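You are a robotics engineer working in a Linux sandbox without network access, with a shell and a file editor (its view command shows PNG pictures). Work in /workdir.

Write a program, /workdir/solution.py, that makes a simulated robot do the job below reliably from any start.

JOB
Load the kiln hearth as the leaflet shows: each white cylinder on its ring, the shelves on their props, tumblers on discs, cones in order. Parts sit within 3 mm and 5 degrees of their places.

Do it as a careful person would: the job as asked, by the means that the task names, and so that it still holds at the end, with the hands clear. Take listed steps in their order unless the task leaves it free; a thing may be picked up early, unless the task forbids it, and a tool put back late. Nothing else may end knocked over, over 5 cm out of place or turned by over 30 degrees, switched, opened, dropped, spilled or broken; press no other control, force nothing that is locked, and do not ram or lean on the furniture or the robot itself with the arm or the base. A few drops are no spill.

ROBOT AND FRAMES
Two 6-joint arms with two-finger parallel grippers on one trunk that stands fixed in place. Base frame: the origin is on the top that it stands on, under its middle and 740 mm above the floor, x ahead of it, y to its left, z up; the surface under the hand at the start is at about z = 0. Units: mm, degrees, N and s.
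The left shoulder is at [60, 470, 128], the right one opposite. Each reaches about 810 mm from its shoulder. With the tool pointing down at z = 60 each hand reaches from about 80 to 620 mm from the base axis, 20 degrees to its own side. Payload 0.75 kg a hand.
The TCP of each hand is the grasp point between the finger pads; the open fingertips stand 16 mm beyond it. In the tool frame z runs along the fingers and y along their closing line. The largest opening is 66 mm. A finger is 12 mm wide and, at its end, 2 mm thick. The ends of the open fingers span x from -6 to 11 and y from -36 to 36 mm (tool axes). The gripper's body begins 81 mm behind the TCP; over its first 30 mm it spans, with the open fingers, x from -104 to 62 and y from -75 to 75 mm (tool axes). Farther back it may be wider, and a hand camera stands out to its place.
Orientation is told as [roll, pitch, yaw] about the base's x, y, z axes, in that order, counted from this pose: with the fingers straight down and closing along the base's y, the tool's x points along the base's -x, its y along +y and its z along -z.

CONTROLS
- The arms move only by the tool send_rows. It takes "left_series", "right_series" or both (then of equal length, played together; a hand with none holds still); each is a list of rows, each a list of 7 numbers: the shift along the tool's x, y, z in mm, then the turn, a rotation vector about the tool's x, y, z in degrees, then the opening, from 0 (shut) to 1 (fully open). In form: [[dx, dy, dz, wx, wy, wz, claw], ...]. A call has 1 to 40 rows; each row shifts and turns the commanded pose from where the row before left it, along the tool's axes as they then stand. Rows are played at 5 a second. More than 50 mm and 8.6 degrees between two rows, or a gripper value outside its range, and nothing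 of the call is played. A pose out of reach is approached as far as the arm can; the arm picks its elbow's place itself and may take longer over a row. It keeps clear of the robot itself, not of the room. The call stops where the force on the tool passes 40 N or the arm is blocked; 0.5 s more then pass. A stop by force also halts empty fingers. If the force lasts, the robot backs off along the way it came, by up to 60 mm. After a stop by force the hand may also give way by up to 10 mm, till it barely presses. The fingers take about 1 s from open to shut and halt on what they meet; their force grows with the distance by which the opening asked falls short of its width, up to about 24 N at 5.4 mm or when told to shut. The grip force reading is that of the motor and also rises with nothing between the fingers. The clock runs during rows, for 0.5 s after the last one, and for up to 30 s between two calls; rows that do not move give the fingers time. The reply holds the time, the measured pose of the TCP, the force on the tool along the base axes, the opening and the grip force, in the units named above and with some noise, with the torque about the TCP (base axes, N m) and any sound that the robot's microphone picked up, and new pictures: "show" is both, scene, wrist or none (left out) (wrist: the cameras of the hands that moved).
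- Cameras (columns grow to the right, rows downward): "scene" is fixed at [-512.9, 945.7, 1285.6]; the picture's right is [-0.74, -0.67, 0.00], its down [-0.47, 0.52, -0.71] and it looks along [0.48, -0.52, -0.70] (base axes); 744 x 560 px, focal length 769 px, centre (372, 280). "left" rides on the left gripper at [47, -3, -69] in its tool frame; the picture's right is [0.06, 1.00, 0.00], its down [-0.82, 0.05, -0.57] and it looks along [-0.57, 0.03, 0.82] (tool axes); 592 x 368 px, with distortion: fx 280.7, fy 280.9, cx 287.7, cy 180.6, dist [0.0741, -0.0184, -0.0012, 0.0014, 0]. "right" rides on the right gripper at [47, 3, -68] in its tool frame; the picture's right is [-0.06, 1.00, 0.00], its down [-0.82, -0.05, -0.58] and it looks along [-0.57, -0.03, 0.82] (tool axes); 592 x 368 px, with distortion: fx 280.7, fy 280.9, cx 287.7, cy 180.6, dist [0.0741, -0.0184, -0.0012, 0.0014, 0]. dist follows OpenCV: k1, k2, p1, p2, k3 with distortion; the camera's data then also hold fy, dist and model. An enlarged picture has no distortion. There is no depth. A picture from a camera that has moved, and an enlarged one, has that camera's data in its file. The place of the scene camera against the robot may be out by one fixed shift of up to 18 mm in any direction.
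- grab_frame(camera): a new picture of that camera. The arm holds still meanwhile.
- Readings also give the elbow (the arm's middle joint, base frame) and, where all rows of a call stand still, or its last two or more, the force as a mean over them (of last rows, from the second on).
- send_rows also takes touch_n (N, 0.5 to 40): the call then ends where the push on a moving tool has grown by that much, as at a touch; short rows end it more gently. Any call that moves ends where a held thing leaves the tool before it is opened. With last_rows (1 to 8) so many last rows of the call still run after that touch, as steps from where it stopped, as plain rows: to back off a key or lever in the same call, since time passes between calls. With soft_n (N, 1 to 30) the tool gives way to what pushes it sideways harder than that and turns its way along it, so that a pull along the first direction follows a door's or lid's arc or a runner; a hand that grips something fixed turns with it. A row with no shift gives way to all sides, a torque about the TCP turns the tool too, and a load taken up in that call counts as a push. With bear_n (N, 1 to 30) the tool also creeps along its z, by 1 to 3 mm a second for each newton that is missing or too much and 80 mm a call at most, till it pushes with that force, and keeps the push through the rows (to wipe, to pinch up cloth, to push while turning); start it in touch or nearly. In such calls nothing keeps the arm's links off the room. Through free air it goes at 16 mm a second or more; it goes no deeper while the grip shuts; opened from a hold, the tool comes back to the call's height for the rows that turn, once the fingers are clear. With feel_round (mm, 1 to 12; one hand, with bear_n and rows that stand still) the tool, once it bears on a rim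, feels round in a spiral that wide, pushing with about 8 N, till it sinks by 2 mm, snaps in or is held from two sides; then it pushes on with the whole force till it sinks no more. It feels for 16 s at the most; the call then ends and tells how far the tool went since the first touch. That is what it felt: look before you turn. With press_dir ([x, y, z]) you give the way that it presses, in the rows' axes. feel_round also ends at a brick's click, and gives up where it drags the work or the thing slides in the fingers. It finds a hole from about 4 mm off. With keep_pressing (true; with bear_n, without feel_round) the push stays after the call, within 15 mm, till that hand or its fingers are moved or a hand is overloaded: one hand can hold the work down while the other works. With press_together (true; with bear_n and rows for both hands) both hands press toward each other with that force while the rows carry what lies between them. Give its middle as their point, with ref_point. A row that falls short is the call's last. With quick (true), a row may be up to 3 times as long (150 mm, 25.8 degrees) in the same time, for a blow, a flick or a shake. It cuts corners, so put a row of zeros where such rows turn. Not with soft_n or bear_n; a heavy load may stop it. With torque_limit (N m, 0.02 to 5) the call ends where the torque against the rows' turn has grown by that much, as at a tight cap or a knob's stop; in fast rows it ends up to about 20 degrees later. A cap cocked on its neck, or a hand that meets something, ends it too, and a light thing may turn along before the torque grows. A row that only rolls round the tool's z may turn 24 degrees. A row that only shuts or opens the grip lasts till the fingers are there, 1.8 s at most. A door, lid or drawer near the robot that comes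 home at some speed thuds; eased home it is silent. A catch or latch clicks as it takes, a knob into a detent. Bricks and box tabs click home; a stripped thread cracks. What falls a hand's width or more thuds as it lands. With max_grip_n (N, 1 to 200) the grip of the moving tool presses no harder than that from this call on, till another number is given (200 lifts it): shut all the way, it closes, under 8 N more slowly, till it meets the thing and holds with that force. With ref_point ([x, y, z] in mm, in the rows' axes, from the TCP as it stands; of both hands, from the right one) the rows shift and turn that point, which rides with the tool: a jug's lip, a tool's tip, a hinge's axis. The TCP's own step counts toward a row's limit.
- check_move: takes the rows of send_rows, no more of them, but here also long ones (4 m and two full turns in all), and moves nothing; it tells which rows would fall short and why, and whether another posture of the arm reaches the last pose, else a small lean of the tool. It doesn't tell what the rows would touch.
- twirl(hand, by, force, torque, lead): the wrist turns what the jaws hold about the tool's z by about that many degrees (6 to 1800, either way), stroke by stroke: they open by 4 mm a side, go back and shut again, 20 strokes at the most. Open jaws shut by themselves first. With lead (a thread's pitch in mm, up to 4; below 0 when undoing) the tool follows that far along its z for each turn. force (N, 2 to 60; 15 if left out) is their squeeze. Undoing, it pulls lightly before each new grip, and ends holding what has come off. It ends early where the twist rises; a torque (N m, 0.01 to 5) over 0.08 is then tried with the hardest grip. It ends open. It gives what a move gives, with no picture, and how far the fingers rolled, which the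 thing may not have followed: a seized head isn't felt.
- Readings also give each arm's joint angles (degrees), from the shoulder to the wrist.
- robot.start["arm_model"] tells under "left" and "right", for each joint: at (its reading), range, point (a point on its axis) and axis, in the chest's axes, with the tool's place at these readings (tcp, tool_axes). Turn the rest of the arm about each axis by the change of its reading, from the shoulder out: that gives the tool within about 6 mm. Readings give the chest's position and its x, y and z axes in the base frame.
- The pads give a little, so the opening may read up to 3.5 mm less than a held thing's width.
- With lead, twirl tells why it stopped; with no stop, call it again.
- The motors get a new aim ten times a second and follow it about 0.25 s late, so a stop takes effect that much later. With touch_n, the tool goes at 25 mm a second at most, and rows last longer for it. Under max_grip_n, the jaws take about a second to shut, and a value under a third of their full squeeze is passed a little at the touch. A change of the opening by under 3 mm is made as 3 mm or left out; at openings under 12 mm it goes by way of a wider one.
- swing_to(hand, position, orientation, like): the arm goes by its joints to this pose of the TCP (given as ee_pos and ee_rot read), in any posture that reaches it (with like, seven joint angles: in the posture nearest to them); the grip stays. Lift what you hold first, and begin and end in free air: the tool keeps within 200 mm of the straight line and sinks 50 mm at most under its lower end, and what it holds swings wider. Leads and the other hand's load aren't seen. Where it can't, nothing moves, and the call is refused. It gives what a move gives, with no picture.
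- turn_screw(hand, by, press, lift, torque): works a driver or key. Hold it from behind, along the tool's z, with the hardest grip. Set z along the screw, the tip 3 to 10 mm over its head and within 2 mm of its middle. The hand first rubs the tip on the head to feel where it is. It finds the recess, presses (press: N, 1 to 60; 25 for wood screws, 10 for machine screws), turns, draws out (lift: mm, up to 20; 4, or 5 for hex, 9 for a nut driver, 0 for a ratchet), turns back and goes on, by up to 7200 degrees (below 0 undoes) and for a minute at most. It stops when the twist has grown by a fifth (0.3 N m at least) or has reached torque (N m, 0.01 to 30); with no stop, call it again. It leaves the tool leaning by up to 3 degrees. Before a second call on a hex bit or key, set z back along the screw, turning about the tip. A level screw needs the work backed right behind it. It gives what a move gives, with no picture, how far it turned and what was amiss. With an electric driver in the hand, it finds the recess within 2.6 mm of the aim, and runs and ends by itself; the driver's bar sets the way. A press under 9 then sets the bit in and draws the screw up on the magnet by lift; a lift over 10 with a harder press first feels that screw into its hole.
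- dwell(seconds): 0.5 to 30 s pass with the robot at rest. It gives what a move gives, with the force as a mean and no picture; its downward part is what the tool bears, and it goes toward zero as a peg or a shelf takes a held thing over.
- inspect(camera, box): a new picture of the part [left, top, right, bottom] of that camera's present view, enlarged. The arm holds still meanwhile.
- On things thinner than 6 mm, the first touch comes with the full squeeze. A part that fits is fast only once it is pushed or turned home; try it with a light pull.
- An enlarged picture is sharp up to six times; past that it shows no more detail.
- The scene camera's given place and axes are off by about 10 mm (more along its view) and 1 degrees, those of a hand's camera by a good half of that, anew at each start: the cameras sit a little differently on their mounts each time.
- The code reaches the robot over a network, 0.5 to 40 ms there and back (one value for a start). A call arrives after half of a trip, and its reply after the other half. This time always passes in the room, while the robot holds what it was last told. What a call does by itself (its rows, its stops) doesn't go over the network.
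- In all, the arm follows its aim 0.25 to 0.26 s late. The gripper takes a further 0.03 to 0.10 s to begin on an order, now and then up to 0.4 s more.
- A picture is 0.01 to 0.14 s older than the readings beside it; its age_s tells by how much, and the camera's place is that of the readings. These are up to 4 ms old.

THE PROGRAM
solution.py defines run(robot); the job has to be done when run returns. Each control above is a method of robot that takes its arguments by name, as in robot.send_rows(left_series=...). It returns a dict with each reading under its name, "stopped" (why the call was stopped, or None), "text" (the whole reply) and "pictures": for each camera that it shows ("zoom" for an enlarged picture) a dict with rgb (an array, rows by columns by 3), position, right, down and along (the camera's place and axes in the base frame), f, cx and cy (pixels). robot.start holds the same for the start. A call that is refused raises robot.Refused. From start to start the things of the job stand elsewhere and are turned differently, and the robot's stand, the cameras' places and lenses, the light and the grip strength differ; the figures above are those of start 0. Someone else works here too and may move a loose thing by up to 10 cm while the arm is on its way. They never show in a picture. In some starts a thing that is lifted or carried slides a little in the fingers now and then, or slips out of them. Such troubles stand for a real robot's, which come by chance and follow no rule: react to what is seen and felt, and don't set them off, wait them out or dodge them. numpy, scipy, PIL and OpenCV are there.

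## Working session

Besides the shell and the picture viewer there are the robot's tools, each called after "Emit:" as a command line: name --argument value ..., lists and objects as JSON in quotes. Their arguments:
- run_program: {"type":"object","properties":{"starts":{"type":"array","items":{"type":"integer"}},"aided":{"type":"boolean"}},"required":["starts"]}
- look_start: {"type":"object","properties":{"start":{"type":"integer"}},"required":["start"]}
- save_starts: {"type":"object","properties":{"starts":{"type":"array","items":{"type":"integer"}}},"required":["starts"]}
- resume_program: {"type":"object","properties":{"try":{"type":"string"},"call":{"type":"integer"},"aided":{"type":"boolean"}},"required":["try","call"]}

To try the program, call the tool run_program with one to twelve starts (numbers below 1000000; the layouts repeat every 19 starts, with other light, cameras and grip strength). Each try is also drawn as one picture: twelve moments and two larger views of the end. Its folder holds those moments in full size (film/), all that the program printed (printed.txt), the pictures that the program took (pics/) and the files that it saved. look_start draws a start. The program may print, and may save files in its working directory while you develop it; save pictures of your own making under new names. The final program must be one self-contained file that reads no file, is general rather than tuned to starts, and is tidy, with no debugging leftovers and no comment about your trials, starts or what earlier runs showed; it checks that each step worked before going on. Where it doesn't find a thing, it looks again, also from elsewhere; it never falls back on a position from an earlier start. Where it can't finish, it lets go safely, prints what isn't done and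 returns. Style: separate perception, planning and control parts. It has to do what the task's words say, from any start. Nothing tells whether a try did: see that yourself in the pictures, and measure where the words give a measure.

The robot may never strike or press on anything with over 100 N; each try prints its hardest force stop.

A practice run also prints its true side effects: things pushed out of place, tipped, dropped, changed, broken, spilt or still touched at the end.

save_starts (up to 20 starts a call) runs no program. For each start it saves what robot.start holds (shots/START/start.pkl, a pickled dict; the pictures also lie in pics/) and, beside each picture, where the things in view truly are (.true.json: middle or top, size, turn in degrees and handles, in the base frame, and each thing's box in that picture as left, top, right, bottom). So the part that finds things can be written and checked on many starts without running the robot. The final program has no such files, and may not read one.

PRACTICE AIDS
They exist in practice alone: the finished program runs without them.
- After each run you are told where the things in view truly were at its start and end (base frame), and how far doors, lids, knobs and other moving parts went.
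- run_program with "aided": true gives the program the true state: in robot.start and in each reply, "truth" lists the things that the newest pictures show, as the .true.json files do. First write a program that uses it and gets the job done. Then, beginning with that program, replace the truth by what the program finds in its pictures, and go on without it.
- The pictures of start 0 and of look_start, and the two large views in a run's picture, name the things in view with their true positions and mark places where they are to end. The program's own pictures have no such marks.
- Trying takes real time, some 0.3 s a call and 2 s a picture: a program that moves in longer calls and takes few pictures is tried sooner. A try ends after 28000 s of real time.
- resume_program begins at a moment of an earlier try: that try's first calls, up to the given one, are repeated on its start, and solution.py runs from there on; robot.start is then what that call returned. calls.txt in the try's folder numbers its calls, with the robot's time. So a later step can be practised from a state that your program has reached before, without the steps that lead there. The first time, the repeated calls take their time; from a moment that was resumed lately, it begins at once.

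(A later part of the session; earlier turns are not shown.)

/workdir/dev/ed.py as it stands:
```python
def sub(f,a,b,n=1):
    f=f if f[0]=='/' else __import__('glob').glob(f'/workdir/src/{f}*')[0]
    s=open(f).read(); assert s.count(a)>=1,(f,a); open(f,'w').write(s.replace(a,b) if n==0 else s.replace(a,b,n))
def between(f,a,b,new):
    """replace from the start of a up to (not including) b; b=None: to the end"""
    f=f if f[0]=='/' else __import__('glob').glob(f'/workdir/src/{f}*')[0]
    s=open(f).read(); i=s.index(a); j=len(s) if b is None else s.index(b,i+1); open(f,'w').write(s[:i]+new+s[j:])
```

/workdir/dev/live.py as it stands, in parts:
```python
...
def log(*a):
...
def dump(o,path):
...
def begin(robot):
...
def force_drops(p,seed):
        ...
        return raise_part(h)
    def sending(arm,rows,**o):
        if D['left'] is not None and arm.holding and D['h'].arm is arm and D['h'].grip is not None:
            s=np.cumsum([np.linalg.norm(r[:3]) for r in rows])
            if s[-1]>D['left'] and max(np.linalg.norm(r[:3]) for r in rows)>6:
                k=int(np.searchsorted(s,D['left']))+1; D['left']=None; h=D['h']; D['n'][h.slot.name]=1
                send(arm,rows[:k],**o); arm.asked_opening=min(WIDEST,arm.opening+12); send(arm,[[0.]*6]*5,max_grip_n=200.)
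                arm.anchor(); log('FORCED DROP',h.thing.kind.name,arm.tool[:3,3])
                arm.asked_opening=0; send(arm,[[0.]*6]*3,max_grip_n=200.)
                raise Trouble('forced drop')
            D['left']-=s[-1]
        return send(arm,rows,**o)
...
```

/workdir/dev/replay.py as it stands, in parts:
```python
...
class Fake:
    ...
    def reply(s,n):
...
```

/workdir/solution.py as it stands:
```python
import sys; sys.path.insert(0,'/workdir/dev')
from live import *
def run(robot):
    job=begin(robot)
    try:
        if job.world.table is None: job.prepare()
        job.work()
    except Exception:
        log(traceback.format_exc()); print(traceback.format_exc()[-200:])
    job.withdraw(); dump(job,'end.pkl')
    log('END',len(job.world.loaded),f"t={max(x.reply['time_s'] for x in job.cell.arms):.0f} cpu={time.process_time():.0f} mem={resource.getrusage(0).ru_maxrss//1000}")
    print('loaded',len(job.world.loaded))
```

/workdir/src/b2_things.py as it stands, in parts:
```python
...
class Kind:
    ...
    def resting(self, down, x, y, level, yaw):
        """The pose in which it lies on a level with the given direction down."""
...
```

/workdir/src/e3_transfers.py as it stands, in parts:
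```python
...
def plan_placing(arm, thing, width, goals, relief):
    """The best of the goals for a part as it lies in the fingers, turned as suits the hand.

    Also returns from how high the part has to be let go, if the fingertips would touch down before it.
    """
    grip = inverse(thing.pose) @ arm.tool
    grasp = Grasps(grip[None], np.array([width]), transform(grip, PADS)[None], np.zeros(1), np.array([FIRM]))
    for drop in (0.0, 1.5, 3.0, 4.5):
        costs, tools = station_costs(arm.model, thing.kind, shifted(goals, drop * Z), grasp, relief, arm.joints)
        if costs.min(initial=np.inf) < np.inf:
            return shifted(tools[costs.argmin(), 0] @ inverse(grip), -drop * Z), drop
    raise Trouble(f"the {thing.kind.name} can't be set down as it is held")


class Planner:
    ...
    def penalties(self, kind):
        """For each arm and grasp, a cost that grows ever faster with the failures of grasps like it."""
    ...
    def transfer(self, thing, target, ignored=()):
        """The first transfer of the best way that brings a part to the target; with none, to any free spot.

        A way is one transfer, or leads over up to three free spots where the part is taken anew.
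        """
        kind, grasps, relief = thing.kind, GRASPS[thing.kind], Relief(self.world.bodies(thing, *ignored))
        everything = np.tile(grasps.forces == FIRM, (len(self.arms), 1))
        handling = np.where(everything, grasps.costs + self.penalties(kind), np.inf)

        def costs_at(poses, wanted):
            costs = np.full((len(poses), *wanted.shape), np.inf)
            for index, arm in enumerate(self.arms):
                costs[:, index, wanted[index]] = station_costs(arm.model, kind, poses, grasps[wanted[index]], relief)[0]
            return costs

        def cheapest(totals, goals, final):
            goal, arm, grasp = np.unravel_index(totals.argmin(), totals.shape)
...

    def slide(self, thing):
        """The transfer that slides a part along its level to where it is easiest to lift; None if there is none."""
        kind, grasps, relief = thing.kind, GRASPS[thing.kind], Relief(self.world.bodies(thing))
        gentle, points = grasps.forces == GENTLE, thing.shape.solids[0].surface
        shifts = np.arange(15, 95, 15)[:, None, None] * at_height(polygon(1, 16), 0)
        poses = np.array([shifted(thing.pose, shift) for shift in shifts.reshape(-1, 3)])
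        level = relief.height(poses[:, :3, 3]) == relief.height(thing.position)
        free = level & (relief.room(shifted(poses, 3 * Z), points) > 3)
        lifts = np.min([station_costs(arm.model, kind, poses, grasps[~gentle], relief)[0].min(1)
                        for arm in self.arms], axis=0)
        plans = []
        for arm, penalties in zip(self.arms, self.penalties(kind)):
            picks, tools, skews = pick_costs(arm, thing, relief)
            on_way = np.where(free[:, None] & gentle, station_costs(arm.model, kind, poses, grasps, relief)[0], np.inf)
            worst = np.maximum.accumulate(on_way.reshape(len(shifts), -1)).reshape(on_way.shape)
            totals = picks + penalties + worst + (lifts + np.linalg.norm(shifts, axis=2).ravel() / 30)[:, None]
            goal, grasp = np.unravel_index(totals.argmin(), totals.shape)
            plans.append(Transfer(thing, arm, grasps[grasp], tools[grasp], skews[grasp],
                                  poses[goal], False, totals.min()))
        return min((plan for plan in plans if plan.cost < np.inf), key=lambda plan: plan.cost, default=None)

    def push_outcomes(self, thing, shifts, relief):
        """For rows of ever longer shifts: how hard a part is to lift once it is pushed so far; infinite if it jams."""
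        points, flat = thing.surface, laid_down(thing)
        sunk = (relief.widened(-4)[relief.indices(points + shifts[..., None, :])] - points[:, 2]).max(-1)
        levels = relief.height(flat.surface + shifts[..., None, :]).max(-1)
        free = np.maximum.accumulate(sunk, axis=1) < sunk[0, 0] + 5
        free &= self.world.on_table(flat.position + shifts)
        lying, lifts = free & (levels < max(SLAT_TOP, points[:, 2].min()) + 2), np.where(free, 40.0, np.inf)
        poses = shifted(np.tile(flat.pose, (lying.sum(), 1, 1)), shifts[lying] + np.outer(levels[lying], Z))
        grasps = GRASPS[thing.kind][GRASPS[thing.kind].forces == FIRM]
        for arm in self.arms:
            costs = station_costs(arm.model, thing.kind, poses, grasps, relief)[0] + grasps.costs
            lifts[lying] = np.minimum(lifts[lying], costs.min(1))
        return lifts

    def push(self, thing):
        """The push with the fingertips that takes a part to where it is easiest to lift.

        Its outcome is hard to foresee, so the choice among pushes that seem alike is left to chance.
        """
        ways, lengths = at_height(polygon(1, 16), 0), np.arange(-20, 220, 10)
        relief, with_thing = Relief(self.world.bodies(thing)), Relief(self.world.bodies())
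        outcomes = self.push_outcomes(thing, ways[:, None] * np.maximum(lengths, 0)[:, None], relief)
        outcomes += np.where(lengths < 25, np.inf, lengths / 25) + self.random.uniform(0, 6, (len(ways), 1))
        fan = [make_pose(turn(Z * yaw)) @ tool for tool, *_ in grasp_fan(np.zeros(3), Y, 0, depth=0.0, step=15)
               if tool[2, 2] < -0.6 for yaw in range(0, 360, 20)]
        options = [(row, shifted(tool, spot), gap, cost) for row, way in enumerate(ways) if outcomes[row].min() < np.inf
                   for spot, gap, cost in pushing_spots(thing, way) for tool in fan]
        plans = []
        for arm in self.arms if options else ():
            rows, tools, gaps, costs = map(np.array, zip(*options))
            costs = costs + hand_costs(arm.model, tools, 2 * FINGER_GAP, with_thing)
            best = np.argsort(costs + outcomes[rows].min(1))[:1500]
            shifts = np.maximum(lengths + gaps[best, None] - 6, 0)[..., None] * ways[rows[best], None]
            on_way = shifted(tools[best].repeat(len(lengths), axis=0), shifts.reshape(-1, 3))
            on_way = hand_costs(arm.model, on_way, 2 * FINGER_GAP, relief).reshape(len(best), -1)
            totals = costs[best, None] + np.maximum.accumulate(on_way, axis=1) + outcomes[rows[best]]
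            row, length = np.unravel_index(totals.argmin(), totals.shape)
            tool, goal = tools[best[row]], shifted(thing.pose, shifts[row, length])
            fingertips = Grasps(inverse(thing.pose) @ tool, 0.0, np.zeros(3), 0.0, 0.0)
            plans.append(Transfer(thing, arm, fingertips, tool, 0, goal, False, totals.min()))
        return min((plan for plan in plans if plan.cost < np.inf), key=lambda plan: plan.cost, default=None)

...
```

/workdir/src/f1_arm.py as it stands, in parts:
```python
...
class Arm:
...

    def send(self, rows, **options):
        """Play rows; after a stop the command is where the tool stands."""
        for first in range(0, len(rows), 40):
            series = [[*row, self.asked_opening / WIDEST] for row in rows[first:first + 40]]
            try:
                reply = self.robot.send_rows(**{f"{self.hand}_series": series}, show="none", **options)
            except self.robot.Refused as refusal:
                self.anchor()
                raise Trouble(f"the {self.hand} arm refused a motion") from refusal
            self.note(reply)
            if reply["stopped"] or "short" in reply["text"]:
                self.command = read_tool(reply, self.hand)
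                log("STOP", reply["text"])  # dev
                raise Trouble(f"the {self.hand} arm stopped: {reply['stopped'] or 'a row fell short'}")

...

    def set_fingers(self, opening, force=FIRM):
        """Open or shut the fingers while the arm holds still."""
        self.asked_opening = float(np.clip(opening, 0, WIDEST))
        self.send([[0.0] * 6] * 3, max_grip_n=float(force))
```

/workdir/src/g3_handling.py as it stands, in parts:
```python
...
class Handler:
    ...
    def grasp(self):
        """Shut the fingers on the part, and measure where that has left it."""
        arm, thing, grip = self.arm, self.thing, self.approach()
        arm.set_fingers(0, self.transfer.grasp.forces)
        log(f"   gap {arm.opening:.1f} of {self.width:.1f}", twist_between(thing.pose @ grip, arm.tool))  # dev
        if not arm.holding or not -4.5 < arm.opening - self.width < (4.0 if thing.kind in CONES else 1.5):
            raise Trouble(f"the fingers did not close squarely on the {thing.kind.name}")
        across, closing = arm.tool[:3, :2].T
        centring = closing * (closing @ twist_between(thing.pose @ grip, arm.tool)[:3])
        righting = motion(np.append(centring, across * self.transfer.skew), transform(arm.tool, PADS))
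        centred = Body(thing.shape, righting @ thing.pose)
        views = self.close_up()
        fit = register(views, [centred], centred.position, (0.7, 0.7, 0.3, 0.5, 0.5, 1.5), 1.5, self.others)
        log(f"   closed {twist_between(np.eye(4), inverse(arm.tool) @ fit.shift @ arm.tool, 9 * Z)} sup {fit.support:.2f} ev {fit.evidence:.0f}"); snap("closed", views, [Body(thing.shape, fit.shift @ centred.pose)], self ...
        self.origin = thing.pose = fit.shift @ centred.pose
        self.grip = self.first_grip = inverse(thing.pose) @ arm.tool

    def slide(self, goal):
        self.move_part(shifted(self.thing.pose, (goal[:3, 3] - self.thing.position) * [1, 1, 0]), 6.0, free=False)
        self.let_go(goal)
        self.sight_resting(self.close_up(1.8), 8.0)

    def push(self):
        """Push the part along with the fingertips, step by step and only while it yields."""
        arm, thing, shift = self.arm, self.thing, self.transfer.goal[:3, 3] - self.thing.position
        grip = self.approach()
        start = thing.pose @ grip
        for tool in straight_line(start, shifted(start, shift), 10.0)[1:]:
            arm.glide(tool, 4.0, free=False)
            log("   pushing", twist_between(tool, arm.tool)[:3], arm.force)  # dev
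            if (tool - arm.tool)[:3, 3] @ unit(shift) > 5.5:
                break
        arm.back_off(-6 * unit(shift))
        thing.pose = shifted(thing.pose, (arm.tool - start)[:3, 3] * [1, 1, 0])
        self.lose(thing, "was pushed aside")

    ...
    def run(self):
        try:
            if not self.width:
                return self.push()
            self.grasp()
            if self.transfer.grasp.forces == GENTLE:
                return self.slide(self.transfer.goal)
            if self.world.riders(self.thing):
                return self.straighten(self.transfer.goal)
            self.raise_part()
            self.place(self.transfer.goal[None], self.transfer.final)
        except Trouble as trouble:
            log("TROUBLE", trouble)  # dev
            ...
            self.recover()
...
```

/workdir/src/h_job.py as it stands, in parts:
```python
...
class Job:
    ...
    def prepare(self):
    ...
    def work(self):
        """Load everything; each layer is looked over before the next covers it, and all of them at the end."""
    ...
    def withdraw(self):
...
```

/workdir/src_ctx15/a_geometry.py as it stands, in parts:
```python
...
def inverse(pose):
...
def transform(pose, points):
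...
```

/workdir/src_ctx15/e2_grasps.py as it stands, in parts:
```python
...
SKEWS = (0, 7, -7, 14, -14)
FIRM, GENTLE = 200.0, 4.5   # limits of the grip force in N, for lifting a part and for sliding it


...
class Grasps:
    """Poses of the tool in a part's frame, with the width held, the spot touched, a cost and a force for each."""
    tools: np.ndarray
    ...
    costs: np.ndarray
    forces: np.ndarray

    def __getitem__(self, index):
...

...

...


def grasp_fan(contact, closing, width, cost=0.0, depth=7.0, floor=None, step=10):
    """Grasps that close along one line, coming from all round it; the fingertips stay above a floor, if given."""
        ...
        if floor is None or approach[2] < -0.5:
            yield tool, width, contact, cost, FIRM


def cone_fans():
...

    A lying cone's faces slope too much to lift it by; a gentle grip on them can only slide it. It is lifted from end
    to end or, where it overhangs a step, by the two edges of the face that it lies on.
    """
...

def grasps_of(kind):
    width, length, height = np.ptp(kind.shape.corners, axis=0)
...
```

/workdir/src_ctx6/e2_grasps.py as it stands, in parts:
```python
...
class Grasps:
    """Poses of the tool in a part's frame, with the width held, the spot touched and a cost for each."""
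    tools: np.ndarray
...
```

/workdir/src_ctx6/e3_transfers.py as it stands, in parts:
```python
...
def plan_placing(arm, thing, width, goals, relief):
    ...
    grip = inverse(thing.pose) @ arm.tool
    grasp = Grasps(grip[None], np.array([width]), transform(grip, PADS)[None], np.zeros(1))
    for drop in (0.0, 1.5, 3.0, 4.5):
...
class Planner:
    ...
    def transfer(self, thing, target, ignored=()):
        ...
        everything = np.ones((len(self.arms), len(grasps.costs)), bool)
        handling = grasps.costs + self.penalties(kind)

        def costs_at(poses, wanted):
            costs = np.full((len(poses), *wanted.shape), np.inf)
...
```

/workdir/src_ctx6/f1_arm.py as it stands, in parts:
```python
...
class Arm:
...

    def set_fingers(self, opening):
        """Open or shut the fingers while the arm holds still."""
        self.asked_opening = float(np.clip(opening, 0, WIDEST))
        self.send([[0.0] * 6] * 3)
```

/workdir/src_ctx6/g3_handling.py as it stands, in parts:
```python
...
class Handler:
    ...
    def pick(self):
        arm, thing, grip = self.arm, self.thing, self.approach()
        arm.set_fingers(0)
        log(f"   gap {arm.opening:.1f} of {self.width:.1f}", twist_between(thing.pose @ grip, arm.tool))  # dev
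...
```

```bash
cd /workdir/dev; python - <<'EOF'
from ed import *
between('e3','    def slide(self, thing):','    def push_outcomes','')
between('g3','    def slide(self, goal):','    def push(self):','')
sub('g3','''            if self.transfer.grasp.forces == GENTLE:
                return self.slide(self.transfer.goal)
''','')
sub('g3','arm.set_fingers(0, self.transfer.grasp.forces)','arm.set_fingers(0)')
sub('f1','''    def set_fingers(self, opening, force=FIRM):''','''    def set_fingers(self, opening):''')
sub('f1','''self.send([[0.0] * 6] * 3, max_grip_n=float(force))''','''self.send([[0.0] * 6] * 3)''')
sub('f1','def send(self, rows, **options):','def send(self, rows):')
sub('f1','show="none", **options)','show="none")')
sub('e2','''FIRM, GENTLE = 200.0, 4.5   # limits of the grip force in N, for lifting a part and for sliding it
''','')
sub('e2','''with the width held, the spot touched, a cost and a force for each."""''','''with the width held, the spot touched and a cost for each."""''')
sub('e2','''    forces: np.ndarray
''','')
sub('e2','yield tool, width, contact, cost, FIRM','yield tool, width, contact, cost')
between('e2','''    A lying cone's faces slope too much''','def grasps_of(kind):','''    A lying cone's faces slope too much to lift it by. It is lifted from end to end or, where it overhangs a step,
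    by the two edges of the face that it lies on.
    """
    def radius(z):
        return np.interp(z, (-30, 30), CONE_RADII)

    lying, fans = YELLOW.resting(YELLOW.rests[1], 0, 0, 0, 0), []
    for side in (1, -1):
        fans += [grasp_fan(np.array([radius(z) / 4, 0, z]), side * X, 1.5 * radius(z), cost)
                 for z, cost in ((6, 0), (16, 1), (-2, 2.5))]
        fans += [grasp_fan(np.array([-radius(z) / 2, 0, z]), side * Y, 3 ** 0.5 * radius(z), cost, depth=4.5)
                 for z, cost in ((9, 5), (15, 6), (2, 6.5))]
        endwise = grasp_fan(np.zeros(3), side * X, 60.0, 6.0, depth=0.0, floor=1.3)
        fans.append([(inverse(lying) @ tool, *rest) for tool, *rest in endwise])
    return fans


''')
sub('e3','''transform(grip, PADS)[None], np.zeros(1), np.array([FIRM]))''','''transform(grip, PADS)[None], np.zeros(1))''')
sub('e3','''        everything = np.tile(grasps.forces == FIRM, (len(self.arms), 1))
        handling = np.where(everything, grasps.costs + self.penalties(kind), np.inf)
''','''        handling = grasps.costs + self.penalties(kind)
        everything = np.ones(handling.shape, bool)
''')
sub('e3','''        grasps = GRASPS[thing.kind][GRASPS[thing.kind].forces == FIRM]
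''','''        grasps = GRASPS[thing.kind]
''')
sub('e3','np.zeros(3), 0.0, 0.0)','np.zeros(3), 0.0)')
EOF
sed -i 's/,max_grip_n=200\.//g; s/def sending(arm,rows,\*\*o)/def sending(arm,rows)/; s/,\*\*o)/)/g' live.py
python - <<'EOF'
import sys; sys.path.insert(0,'/workdir/dev')
from lib import *
print(YELLOW.resting(YELLOW.rests[1],0,0,0,0)[:3,3], {k.name:len(g.costs) for k,g in GRASPS.items()})
EOF
grep -n "forces\|FIRM\|GENTLE" ../src/*.py; tail -22 live.py
```

```text
[0.   0.   3.58] {'wide cylinder': 144, 'medium cylinder': 144, 'narrow cylinder': 142, 'green tumbler': 144, 'blue tumbler': 144, 'prop': 251, 'shelf': 108, 'disc': 13, 'plaque': 452, 'tile': 288, 'yellow cone': 458, 'pink cone': 458, 'purple cone': 458}
    d=ST.get('fmdir','fm'); os.makedirs(d,exist_ok=True)
    dump(dict(views=[pack_view(v) for v in views],world=world,truth=truth_now(),**more),f'{d}/{ST["robot"].n+ST["base"]}_{name}.pkl')
G['dump_search']=dump_search
def force_drops(p,seed):
    rng=np.random.default_rng(seed); send=Arm.send; raise_part=Handler.raise_part; D={'left':None,'n':{}}
    def raising(h):
        k=h.slot.name; D['left']=None
        if rng.random()<p and D['n'].get(k,0)<1:
            D['left']=rng.uniform(40,200) if rng.random()<0.7 else rng.uniform(200,400); D['h']=h
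        return raise_part(h)
    def sending(arm,rows):
        if D['left'] is not None and arm.holding and D['h'].arm is arm and D['h'].grip is not None:
            s=np.cumsum([np.linalg.norm(r[:3]) for r in rows])
            if s[-1]>D['left'] and max(np.linalg.norm(r[:3]) for r in rows)>6:
                k=int(np.searchsorted(s,D['left']))+1; D['left']=None; h=D['h']; D['n'][h.slot.name]=1
                send(arm,rows[:k]); arm.asked_opening=min(WIDEST,arm.opening+12); send(arm,[[0.]*6]*5)
                arm.anchor(); log('FORCED DROP',h.thing.kind.name,arm.tool[:3,3])
                arm.asked_opening=0; send(arm,[[0.]*6]*3)
                raise Trouble('forced drop')
            D['left']-=s[-1]
        return send(arm,rows)
    Handler.raise_part=raising; Arm.send=sending
```

```bash
cd /workdir; cat dev/drop_stub.py; sed -i "s/def force_drops(p,seed):/def force_drops(p,seed,first=0):/; s/if rng.random()<p and D\['n'\].get(k,0)<1:/if rng.random()<p and D['n'].get(k,0)<1 and PLAN.index(h.slot)>=first:/" dev/live.py
cat > dev/drop_stub.py <<'EOF'
import sys; sys.path.insert(0,'/workdir/dev')
from live import *
def run(robot):
    job=begin(robot); ST.update(cap=2200,fails=18)
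    force_drops(0.5,int(os.getcwd().split('start')[-1]),9)
    try:
        if job.world.table is None: job.prepare()
        job.work()
    except Exception:
        log(traceback.format_exc()); print(traceback.format_exc()[-100:])
    job.withdraw(); dump(job,'end.pkl')
    log('END',len(job.world.loaded),f"t={max(x.reply['time_s'] for x in job.cell.arms):.0f} cpu={time.process_time():.0f} mem={resource.getrusage(0).ru_maxrss//1000}")
    print('loaded',len(job.world.loaded))
EOF
cp dev/drop_stub.py solution.py; df -h /workdir | tail -1
```

```text
import sys; sys.path.insert(0,'/workdir/dev')
from live import *
def run(robot):
    job=begin(robot); ST.update(cap=3000,fails=40)
    force_drops(0.55,int(os.getcwd().split('start')[-1])+ST['base'])
    try:
        if job.world.table is None: job.prepare()
        job.work()
    except Exception:
        log(traceback.format_exc()); print(traceback.format_exc()[-200:])
    job.withdraw(); dump(job,'end.pkl')
    log('END',len(job.world.loaded),f"t={max(x.reply['time_s'] for x in job.cell.arms):.0f} cpu={time.process_time():.0f} mem={resource.getrusage(0).ru_maxrss//1000}")
    print('loaded',len(job.world.loaded))
/dev/vda        252G   27G   55G  34% /
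```

Emit:
run_program --starts '[342,345,333,337,355,349]'

```text
start 342: the program ran to its end; ended at 1966 s after 1644 calls; force stops 0; side effects: none; picture: runs/052_start342/film.png
truly, at the start (base frame, mm): kiln hearth middle [354.0, 47.0, 23.0], turned -89.0 degrees; shelf prop middle [250.0, 415.0, 22.0], turned -114.0 degrees; shelf prop middle [215.0, 125.0, 38.0], turned -172.0 degrees; shelf prop middle [298.0, 231.0, 47.0], turned -95.0 degrees; shelf prop middle [272.0, 323.0, 22.0], turned 153.0 degrees; narrow porcelain cylinder middle [415.0, -370.0, 39.0], turned 114.0 degrees; medium porcelain cylinder middle [199.0, -461.0, 27.0], turned 112.0 degrees; wide porcelain cylinder middle [465.0, -180.0, 33.0], turned -90.0 degrees; kiln shelf middle [462.0, 325.0, 22.0], turned -90.0 degrees; firing disc middle [307.0, -148.0, 13.0], turned -86.0 degrees; dipped tumbler middle [503.0, -371.0, 35.0], turned -103.0 degrees; kiln shelf middle [372.0, 325.0, 22.0], turned -90.0 degrees; firing disc middle [380.0, -141.0, 13.0], turned -106.0 degrees; dipped tumbler middle [382.0, -262.0, 35.0], turned -90.0 degrees; cone plaque middle [148.0, -322.0, 7.0], turned 53.0 degrees; witness cone middle [95.0, -178.0, 30.0], turned -40.0 degrees
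truly, at the end (base frame, mm): kiln hearth middle [354.0, 47.0, 23.0], turned -89.0 degrees; shelf prop middle [324.0, 140.0, 79.0], turned -89.0 degrees; shelf prop middle [328.0, -47.0, 79.0], turned -89.0 degrees; shelf prop middle [413.0, -45.0, 79.0], turned -89.0 degrees; shelf prop middle [410.0, 142.0, 79.0], turned 91.0 degrees; narrow porcelain cylinder middle [325.0, 85.0, 76.0], turned 129.0 degrees; medium porcelain cylinder middle [328.0, 13.0, 73.0], turned 23.0 degrees; wide porcelain cylinder middle [412.0, 48.0, 70.0], turned -103.0 degrees; kiln shelf middle [327.0, 47.0, 121.0], turned -89.0 degrees; firing disc middle [413.0, 103.0, 130.0], turned -31.0 degrees; dipped tumbler middle [412.0, 102.0, 160.0], turned -118.0 degrees; kiln shelf middle [413.0, 48.0, 121.0], turned -89.0 degrees; firing disc middle [414.0, -7.0, 130.0], turned -143.0 degrees; dipped tumbler middle [413.0, -7.0, 160.0], turned -151.0 degrees; cone plaque middle [326.0, 87.0, 133.0], turned -90.0 degrees; witness cone middle [325.0, 124.0, 161.0], turned 30.0 degrees
                                                ^^^^^^^^^^^^^^^^^^^^^^^^^^^^^
RuntimeError: dev cap

loaded 17

start 345: the program ran to its end; ended at 1396 s after 1187 calls; force stops 0; side effects: none; picture: runs/052_start345/film.png
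truly, at the start (base frame, mm): kiln hearth middle [351.0, -69.0, 23.0], turned -89.0 degrees; shelf prop middle [161.0, 20.0, 38.0], turned -53.0 degrees; shelf prop middle [290.0, 74.0, 40.0], turned -85.0 degrees; shelf prop middle [174.0, 215.0, 38.0], turned 98.0 degrees; shelf prop middle [151.0, 283.0, 38.0], turned -152.0 degrees; narrow porcelain cylinder middle [295.0, -410.0, 39.0], turned -151.0 degrees; medium porcelain cylinder middle [675.0, -423.0, 27.0], turned 66.0 degrees; wide porcelain cylinder middle [246.0, -523.0, 25.0], turned 122.0 degrees; kiln shelf middle [462.0, 225.0, 22.0], turned -90.0 degrees; firing disc middle [111.0, -288.0, 4.0], turned 86.0 degrees; dipped tumbler middle [440.0, -303.0, 35.0], turned 103.0 degrees; kiln shelf middle [372.0, 225.0, 22.0], turned -90.0 degrees; firing disc middle [578.0, -458.0, 4.0], turned 50.0 degrees; dipped tumbler middle [382.0, -362.0, 35.0], turned -90.0 degrees; cone plaque middle [452.0, -238.0, 16.0], turned 179.0 degrees; witness cone middle [393.0, -451.0, 39.0], turned -5.0 degrees
truly, at the end (base frame, mm): kiln hearth middle [351.0, -69.0, 23.0], turned -89.0 degrees; shelf prop middle [324.0, -163.0, 79.0], turned -89.0 degrees; shelf prop middle [410.0, -163.0, 79.0], turned -89.0 degrees; shelf prop middle [409.0, 25.0, 79.0], turned -89.0 degrees; shelf prop middle [322.0, 25.0, 79.0], turned 90.0 degrees; narrow porcelain cylinder middle [323.0, -31.0, 76.0], turned 120.0 degrees; medium porcelain cylinder middle [325.0, -103.0, 73.0], turned 120.0 degrees; wide porcelain cylinder middle [409.0, -69.0, 70.0], turned 55.0 degrees; kiln shelf middle [410.0, -69.0, 121.0], turned -90.0 degrees; firing disc middle [410.0, -13.0, 130.0], turned -24.0 degrees; dipped tumbler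 middle [409.0, -14.0, 160.0], turned 56.0 degrees; kiln shelf middle [323.0, -70.0, 121.0], turned -90.0 degrees; firing disc middle [411.0, -123.0, 130.0], turned 95.0 degrees; dipped tumbler middle [410.0, -124.0, 160.0], turned -77.0 degrees; cone plaque middle [324.0, -30.0, 133.0], turned -90.0 degrees; witness cone middle [326.0, 4.0, 161.0], turned -90.0 degrees
loaded 18

start 333: the program ran to its end; ended at 1686 s after 1386 calls; force stops 0; side effects: none; picture: runs/052_start333/film.png
truly, at the start (base frame, mm): kiln hearth middle [343.0, 90.0, 23.0], turned -92.0 degrees; shelf prop middle [239.0, 598.0, 38.0], turned -9.0 degrees; shelf prop middle [142.0, 357.0, 38.0], turned 80.0 degrees; shelf prop middle [296.0, 253.0, 47.0], turned -86.0 degrees; shelf prop middle [200.0, 126.0, 38.0], turned 173.0 degrees; narrow porcelain cylinder middle [300.0, -294.0, 39.0], turned -6.0 degrees; medium porcelain cylinder middle [174.0, -356.0, 27.0], turned 143.0 degrees; wide porcelain cylinder middle [414.0, -390.0, 24.0], turned -5.0 degrees; kiln shelf middle [462.0, 375.0, 22.0], turned -90.0 degrees; firing disc middle [99.0, -184.0, 4.0], turned 47.0 degrees; dipped tumbler middle [456.0, -211.0, 35.0], turned -26.0 degrees; kiln shelf middle [372.0, 375.0, 22.0], turned -90.0 degrees; firing disc middle [252.0, -385.0, 4.0], turned -86.0 degrees; dipped tumbler middle [382.0, -212.0, 35.0], turned -90.0 degrees; cone plaque middle [242.0, -137.0, 16.0], turned -90.0 degrees; witness cone middle [367.0, -59.0, 27.0], turned -176.0 degrees
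truly, at the end (base frame, mm): kiln hearth middle [343.0, 90.0, 23.0], turned -92.0 degrees; shelf prop middle [318.0, 184.0, 79.0], turned -92.0 degrees; shelf prop middle [404.0, 181.0, 79.0], turned -92.0 degrees; shelf prop middle [398.0, -6.0, 79.0], turned -92.0 degrees; shelf prop middle [312.0, -3.0, 79.0], turned -92.0 degrees; narrow porcelain cylinder middle [316.0, 130.0, 76.0], turned -37.0 degrees; medium porcelain cylinder middle [314.0, 56.0, 73.0], turned -11.0 degrees; wide porcelain cylinder middle [401.0, 88.0, 70.0], turned -96.0 degrees; kiln shelf middle [315.0, 91.0, 121.0], turned -92.0 degrees; firing disc middle [404.0, 142.0, 130.0], turned 67.0 degrees; dipped tumbler middle [403.0, 143.0, 160.0], turned -56.0 degrees; kiln shelf middle [401.0, 88.0, 121.0], turned 88.0 degrees; firing disc middle [399.0, 33.0, 130.0], turned -156.0 degrees; dipped tumbler middle [400.0, 33.0, 160.0], turned 174.0 degrees; cone plaque middle [316.0, 130.0, 133.0], turned -92.0 degrees; witness cone middle [316.0, 162.0, 161.0], turned 149.0 degrees
loaded 18

start 337: the program ran to its end; ended at 1452 s after 1260 calls; force stops 0; side effects: none; picture: runs/052_start337/film.png
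truly, at the start (base frame, mm): kiln hearth middle [354.0, 37.0, 23.0], turned -90.0 degrees; shelf prop middle [200.0, 269.0, 44.0], turned 117.0 degrees; shelf prop middle [183.0, 375.0, 38.0], turned -77.0 degrees; shelf prop middle [159.0, 196.0, 38.0], turned 100.0 degrees; shelf prop middle [290.0, 351.0, 47.0], turned 174.0 degrees; medium porcelain cylinder middle [465.0, -350.0, 36.0], turned -90.0 degrees; wide porcelain cylinder middle [314.0, -266.0, 33.0], turned -77.0 degrees; kiln shelf middle [462.0, 325.0, 22.0], turned -90.0 degrees; firing disc middle [463.0, -274.0, 13.0], turned 86.0 degrees; dipped tumbler middle [382.0, -177.0, 35.0], turned -90.0 degrees; kiln shelf middle [372.0, 325.0, 22.0], turned -90.0 degrees; firing disc middle [369.0, -421.0, 4.0], turned 74.0 degrees; dipped tumbler middle [382.0, -262.0, 35.0], turned -90.0 degrees; cone plaque middle [185.0, -328.0, 12.0], turned 114.0 degrees; witness cone middle [88.0, -187.0, 30.0], turned 152.0 degrees; witness cone middle [410.0, -329.0, 39.0], turned 115.0 degrees
truly, at the end (base frame, mm): kiln hearth middle [354.0, 37.0, 23.0], turned -90.0 degrees; shelf prop middle [326.0, 130.0, 79.0], turned 90.0 degrees; shelf prop middle [325.0, -58.0, 79.0], turned 90.0 degrees; shelf prop middle [413.0, 131.0, 79.0], turned -90.0 degrees; shelf prop middle [412.0, -57.0, 79.0], turned -90.0 degrees; narrow porcelain cylinder middle [326.0, 76.0, 76.0], turned -24.0 degrees; medium porcelain cylinder middle [326.0, 3.0, 73.0], turned -105.0 degrees; wide porcelain cylinder middle [412.0, 37.0, 70.0], turned 163.0 degrees; kiln shelf middle [327.0, 37.0, 121.0], turned -90.0 degrees; firing disc middle [412.0, -18.0, 130.0], turned 51.0 degrees; dipped tumbler middle [411.0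, 92.0, 160.0], turned -17.0 degrees; kiln shelf middle [412.0, 36.0, 121.0], turned -90.0 degrees; firing disc middle [411.0, 92.0, 130.0], turned -35.0 degrees; dipped tumbler middle [412.0, -19.0, 160.0], turned -166.0 degrees; cone plaque middle [326.0, 76.0, 133.0], turned -91.0 degrees; witness cone middle [325.0, 113.0, 161.0], turned 29.0 degrees
loaded 18

start 355: the program ran to its end; ended at 2428 s after 2226 calls; force stops 0; side effects: none; picture: runs/052_start355/film.png
truly, at the start (base frame, mm): kiln hearth middle [357.0, -67.0, 23.0], turned -84.0 degrees; shelf prop middle [309.0, 335.0, 47.0], turned -15.0 degrees; shelf prop middle [163.0, 355.0, 38.0], turned 111.0 degrees; shelf prop middle [178.0, 176.0, 38.0], turned -135.0 degrees; shelf prop middle [300.0, 207.0, 47.0], turned -30.0 degrees; narrow porcelain cylinder middle [298.0, -469.0, 39.0], turned 37.0 degrees; medium porcelain cylinder middle [283.0, -568.0, 27.0], turned -97.0 degrees; wide porcelain cylinder middle [601.0, -494.0, 24.0], turned -56.0 degrees; kiln shelf middle [462.0, 225.0, 22.0], turned -90.0 degrees; firing disc middle [315.0, -338.0, 13.0], turned 81.0 degrees; dipped tumbler middle [625.0, -351.0, 26.0], turned -3.0 degrees; kiln shelf middle [372.0, 225.0, 22.0], turned -90.0 degrees; firing disc middle [501.0, -583.0, 4.0], turned -155.0 degrees; dipped tumbler middle [382.0, -362.0, 35.0], turned -90.0 degrees; cone plaque middle [200.0, -306.0, 13.0], turned -65.0 degrees; witness cone middle [302.0, -249.0, 39.0], turned 67.0 degrees
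truly, at the end (base frame, mm): kiln hearth middle [357.0, -67.0, 23.0], turned -84.0 degrees; shelf prop middle [404.0, 33.0, 79.0], turned 96.0 degrees; shelf prop middle [320.0, 23.0, 79.0], turned -84.0 degrees; shelf prop middle [341.0, -163.0, 79.0], turned -84.0 degrees; shelf prop middle [426.0, -154.0, 79.0], turned -84.0 degrees; narrow porcelain cylinder middle [326.0, -30.0, 76.0], turned -43.0 degrees; medium porcelain cylinder middle [334.0, -103.0, 73.0], turned -24.0 degrees; wide porcelain cylinder middle [415.0, -59.0, 70.0], turned -5.0 degrees; kiln shelf middle [416.0, -60.0, 121.0], turned -83.0 degrees; firing disc middle [421.0, -115.0, 130.0], turned -174.0 degrees; dipped tumbler middle [409.0, -5.0, 160.0], turned 43.0 degrees; kiln shelf middle [330.0, -68.0, 121.0], turned -84.0 degrees; firing disc middle [410.0, -5.0, 130.0], turned -165.0 degrees; dipped tumbler middle [439.0, -274.0, 35.0], turned 33.0 degrees; cone plaque middle [326.0, -30.0, 133.0], turned -84.0 degrees; witness cone middle [302.0, -249.0, 39.0], turned 67.0 degrees
                                                ^^^^^^^^^^^^^^^^^^^^^^^^^^^^^
RuntimeError: dev cap

loaded 14

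start 349: the program ran to its end; ended at 1338 s after 1142 calls; force stops 0; side effects: none; picture: runs/052_start349/film.png
truly, at the start (base frame, mm): kiln hearth middle [355.0, -70.0, 23.0], turned -90.0 degrees; shelf prop middle [250.0, 106.0, 47.0], turned -59.0 degrees; shelf prop middle [136.0, 301.0, 38.0], turned -54.0 degrees; shelf prop middle [198.0, 40.0, 38.0], turned -113.0 degrees; shelf prop middle [166.0, 202.0, 38.0], turned 55.0 degrees; narrow porcelain cylinder middle [479.0, -431.0, 39.0], turned -69.0 degrees; medium porcelain cylinder middle [372.0, -298.0, 36.0], turned 89.0 degrees; wide porcelain cylinder middle [451.0, -316.0, 33.0], turned -160.0 degrees; kiln shelf middle [462.0, 225.0, 22.0], turned -90.0 degrees; firing disc middle [305.0, -277.0, 13.0], turned -90.0 degrees; dipped tumbler middle [386.0, -578.0, 26.0], turned -178.0 degrees; kiln shelf middle [372.0, 225.0, 22.0], turned -90.0 degrees; firing disc middle [306.0, -499.0, 12.0], turned -76.0 degrees; dipped tumbler middle [382.0, -362.0, 35.0], turned -90.0 degrees; cone plaque middle [242.0, -287.0, 16.0], turned -90.0 degrees; witness cone middle [101.0, -260.0, 30.0], turned -148.0 degrees
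truly, at the end (base frame, mm): kiln hearth middle [355.0, -70.0, 23.0], turned -90.0 degrees; shelf prop middle [328.0, -164.0, 79.0], turned -90.0 degrees; shelf prop middle [413.0, 24.0, 79.0], turned 90.0 degrees; shelf prop middle [413.0, -164.0, 79.0], turned 90.0 degrees; shelf prop middle [327.0, 24.0, 79.0], turned -90.0 degrees; narrow porcelain cylinder middle [327.0, -31.0, 76.0], turned 55.0 degrees; medium porcelain cylinder middle [328.0, -104.0, 73.0], turned 93.0 degrees; wide porcelain cylinder middle [412.0, -70.0, 70.0], turned -115.0 degrees; kiln shelf middle [414.0, -70.0, 121.0], turned -90.0 degrees; firing disc middle [414.0, -126.0, 130.0], turned -66.0 degrees; dipped tumbler middle [414.0, -15.0, 160.0], turned -38.0 degrees; kiln shelf middle [328.0, -70.0, 121.0], turned 90.0 degrees; firing disc middle [414.0, -15.0, 130.0], turned 59.0 degrees; dipped tumbler middle [413.0, -126.0, 160.0], turned -14.0 degrees; cone plaque middle [327.0, -29.0, 133.0], turned -90.0 degrees; witness cone middle [325.0, 3.0, 161.0], turned 150.0 degrees
loaded 18
```

```bash
cd /workdir; N=2600 python dev/sum.py 052 | sed -E 's/\|[0-9]+ (ncyli|wcyli|mcyli|..prop|.shel) [LR][0-9]+=[0-9./]+ //g'
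```

```text
052_start333 |353 flprop L14s-14 c27=0.4/0.3 |490 ldisc R30 c20 relay <509 forced drop> |525 ldisc L30=1.8/0.0 |560 rdisc R30=0.8/0.0 |601 gtumb R50=1.0/0.0 |639 btumb R30=0.6/0.0 |684 plaq[pcone] R0 relay . |711 plaq L20=0.9/0.0 |748 tile R20 <767 forced drop> |795 tile R30 c19 relay <816 tile was pushed aside> |844 tile R6 c36 relay . |873 tile R51 c24 relay . |905 tile R20=1.0/0.6 |953 ycone R39 c39 relay <970 forced drop> |998 ycone R1 c40 relay . |1027 ycone R44 c20=0.1/0.5 |1076 pcone R40 <1094 forced drop> |1122 pcone R10 c39 relay . |1152 pcone R43 c20=0.3/0.3 |1202 pcone R40 <1219 forced drop> |1235 pcone R9 c45 relay . |1260 pcone R43 c28 relay . |1283 pcone L20=0.5/1.9 <1351 FAULT plaque 0.79> |1351 plaq L10 =1.2/0.2 <1386 END 18 t=1686 cpu=200 mem=488> 

052_start337 |321 rlprop L10 .=0.7/0.1 |526 ldisc R40 <544 forced drop> |560 ldisc R40 <564 pink cone is no longer where it was> |580 ldisc R40=1.1/0.0 |616 rdisc R20 <635 forced drop> |651 rdisc R20=0.8/0.0 |687 gtumb R50 <710 forced drop> |738 gtumb R40=1.0/0.0 |775 btumb R30=0.6/0.0 |818 plaq R14 relay . |847 plaq R30 <865 forced drop> |893 plaq R30=1.9/0.1 |932 tile R10=1.8/0.3 |993 ycone R40=0.5/0.3 |1035 pcone R10 c38 relay <1055 forced drop> |1071 pcone R6s7 c43 relay <1082 fingers did not close squarely on pink cone> |1084 pcone R0 c16 relay <1086 pink cone is not where it should be> |1102 pcone R0 c17 relay <1119 pink cone was pushed aside> |1135 pcone R19 c42 relay . |1163 pcone R43 c19=0.2/0.6 |1208 pcone R30=0.2/0.2 <1260 END 18 t=1452 cpu=199 mem=630> 

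052_start342 |441 flprop L10 c17 relay . |595 ldisc R40=1.3/0.0 |643 rdisc R20=0.2/0.0 |678 gtumb R50 <696 forced drop> |724 gtumb R36=1.0/0.0 |763 btumb R30=0.9/0.0 |808 plaq R30=1.6/0.1 |844 tile R20 <864 forced drop> |880 tile R10=1.2/0.2 |930 ycone R40 c13 <949 forced drop> |977 ycone R19 c41 relay . |1003 ycone R43 c18 .=0.3/0.2 |1075 pcone R40 <1095 forced drop> |1123 pcone R10 c40 relay . |1151 pcone R43 c19=0.2/0.3 |1196 pcone R40 <1211 forced drop> |1227 pcone R30 c24 relay <1244 purple cone was pushed aside> |1260 pcone R49 c99 relay <1262 there is no room for that grasp on purple cone> |1263 pcone R49s-7 c103 relay <1273 fingers did not close squarely on purple cone> |1274 pcone R45 c27 relay <1276 purple cone is not where it should be> |1292 pcone R45 c38 relay <1314 purple cone was pushed aside> |1330 pcone R45 c33 relay <1348 purple cone was pushed aside> |1364 pcone R45 c39 relay <1383 purple cone was pushed aside> |1399 pcone R45 c38 relay <1416 purple cone was pushed aside> |1432 pcone R45 c38 relay <1451 purple cone was pushed aside> |1467 pcone R45 c35 relay <1487 purple cone was pushed aside> |1503 pcone R45 c38 relay <1521 purple cone was pushed aside> |1537 pcone R45 c35 relay <1558 purple cone was pushed aside> |1574 pcone R45 c35 relay <1593 purple cone was pushed aside> |1609 pcone R45 c47 relay <1628 purple cone was pushed aside> !!     if now()>ST.get('cap',2100) or len(job.planner.failures)-ST.get('fails0',0)>ST.get('fails',12):  !! RuntimeError: dev cap <1644 END 17 t=1966 cpu=228 mem=624> 

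052_start345 |513 ldisc R20=1.1/0.0 |553 rdisc R10=0.9/0.0 |595 gtumb R30 <615 forced drop> |643 gtumb R30=1.4/0.0 |683 btumb R10 <703 forced drop> |731 btumb R10=1.1/0.0 |770 plaq R21s7 c19 relay . |799 plaq R10=1.3/0.0 |837 tile R0=0.9/0.2 |886 ycone R20 <905 forced drop> |933 ycone R22 c22 relay . |965 ycone R20=0.3/0.2 |1011 pcone R30 <1032 forced drop> |1048 pcone R9 c40 relay . |1076 pcone R44 c20=0.2/0.3 |1124 pcone R10=0.2/0.4 <1187 END 18 t=1396 cpu=172 mem=438> 

052_start349 |501 ldisc R5=1.1/0.0 |541 rdisc R10=1.5/0.0 |577 gtumb R30=0.6/0.0 |617 btumb R10=1.5/0.0 |658 plaq R10=1.2/0.1 |694 tile R0=1.4/0.3 <753 FAULT tile 0.95> |753 tile R10=1.0/0.1 <810 FAULT plaque 0.84> |810 plaq R10=2.3/0.1 |847 plaq R10=2.0/0.2 |897 ycone R20=0.2/0.2 |945 pcone R10=0.2/0.7 |986 pcone R20 <1003 forced drop> |1031 pcone R12 c50 relay . |1060 pcone R42 c24 relay . |1085 pcone R0=0.3/0.2 <1142 END 18 t=1338 cpu=169 mem=438> 

052_start355 |326 rrprop L10 relay . |398 frprop L10 relay . |558 rshel L35 .=0.2/0.1 |674 ldisc R20 .=2.2/0.0 |739 ldisc R30 <767 forced drop> . <806 FAULT rear shelf inf> |864 ldisc R20=0.7/0.0 |901 rdisc R10=1.1/0.0 |938 gtumb R30 <959 forced drop> |975 gtumb R16=0.6/0.0 |1016 btumb R10=0.4/0.0 |1051 plaq R9=1.6/0.2 |1096 tile R10 <1115 forced drop> |1131 tile R10=1.0/0.2 |1180 ycone R20 . . <1249 yellow cone is not where it should be> <1629 NOTE no transfer> <1793 NOTE no transfer> <1957 NOTE no transfer> |2049 ycone[btumb] R10 relay . |2076 btumb R10 <2094 forced drop> |2122 btumb R10 <2128 blue tumbler is not where it should be> |2156 btumb R20=0.7/0.0 |2193 ycone[btumb] R20 relay . !!     if now()>ST.get('cap',2100) or len(job.planner.failures)-ST.get('fails0',0)>ST.get('fails',12):  !! RuntimeError: dev cap <2226 END 14 t=2428 cpu=552 mem=641> 
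```

```bash
cd /workdir; ls; ls runs | tail -15; wc -l src/*.py; cat dev/lg.sh; cat dev/show.py
```

```text
data
data_bak
dev
layouts.txt
more.txt
pics
resume.txt
runs
shots
solution.py
solution_v032.py
src
src_ctx10
src_ctx11
src_ctx12
src_ctx13
src_ctx14
src_ctx15
src_ctx6
src_ctx8
src_ctx9
start0
048_start100
049_start216
050_start215
051_start316
051_start321
051_start322
051_start324
051_start328
051_start338
052_start333
052_start337
052_start342
052_start345
052_start349
052_start355
   364 src/a_geometry.py
   161 src/b1_robot.py
   254 src/b2_things.py
   290 src/c_vision.py
   174 src/d1_calibration.py
   399 src/d2_finder.py
   250 src/d3_tracking.py
   137 src/e1_routes.py
   211 src/e2_grasps.py
   264 src/e3_transfers.py
   156 src/f1_arm.py
    62 src/g1_cell.py
   204 src/g2_survey.py
   317 src/g3_handling.py
   110 src/h_job.py
  3353 total
#!/bin/bash
# brief log of a run
grep -vE "settled|near |held steady|drift|afar|lowered|^(left|right|chest|time|stop)|check |sight|at grasp|at goal|closed|gap |CHECKPOINT|^ |pushing|plaque \[|witness" /workdir/runs/$1*/log.txt | cut -c1-${2:-150}
import sys,re
pat=sys.argv[2] if len(sys.argv)>2 else 'by |RESULT|TROUBLE|LOST|STOP|TAKEN|Error'
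lo,hi=(int(sys.argv[3]),int(sys.argv[4])) if len(sys.argv)>4 else (0,1e9)
n=0
for l in open(f'/workdir/runs/{sys.argv[1]}/log.txt'):
    m=re.match(r'\[(\d+)\]',l)
    if m: n=int(m[1])
    if lo<=n<=hi and re.search(pat,l):
        l=re.sub(r'(-?\d+\.\d)\d',lambda m:m[0] if abs(float(m[0]))<1 and re.search(r'(sup|col|steady|moved) $',l[:m.start()]) else f'{float(m[0]):.1f}',l)
        print(re.sub(r' +',' ',l.rstrip()).replace('[ ','[').replace(' ]',']').replace('-0.0','0').replace('0.0 ','0 ')[:230])
```

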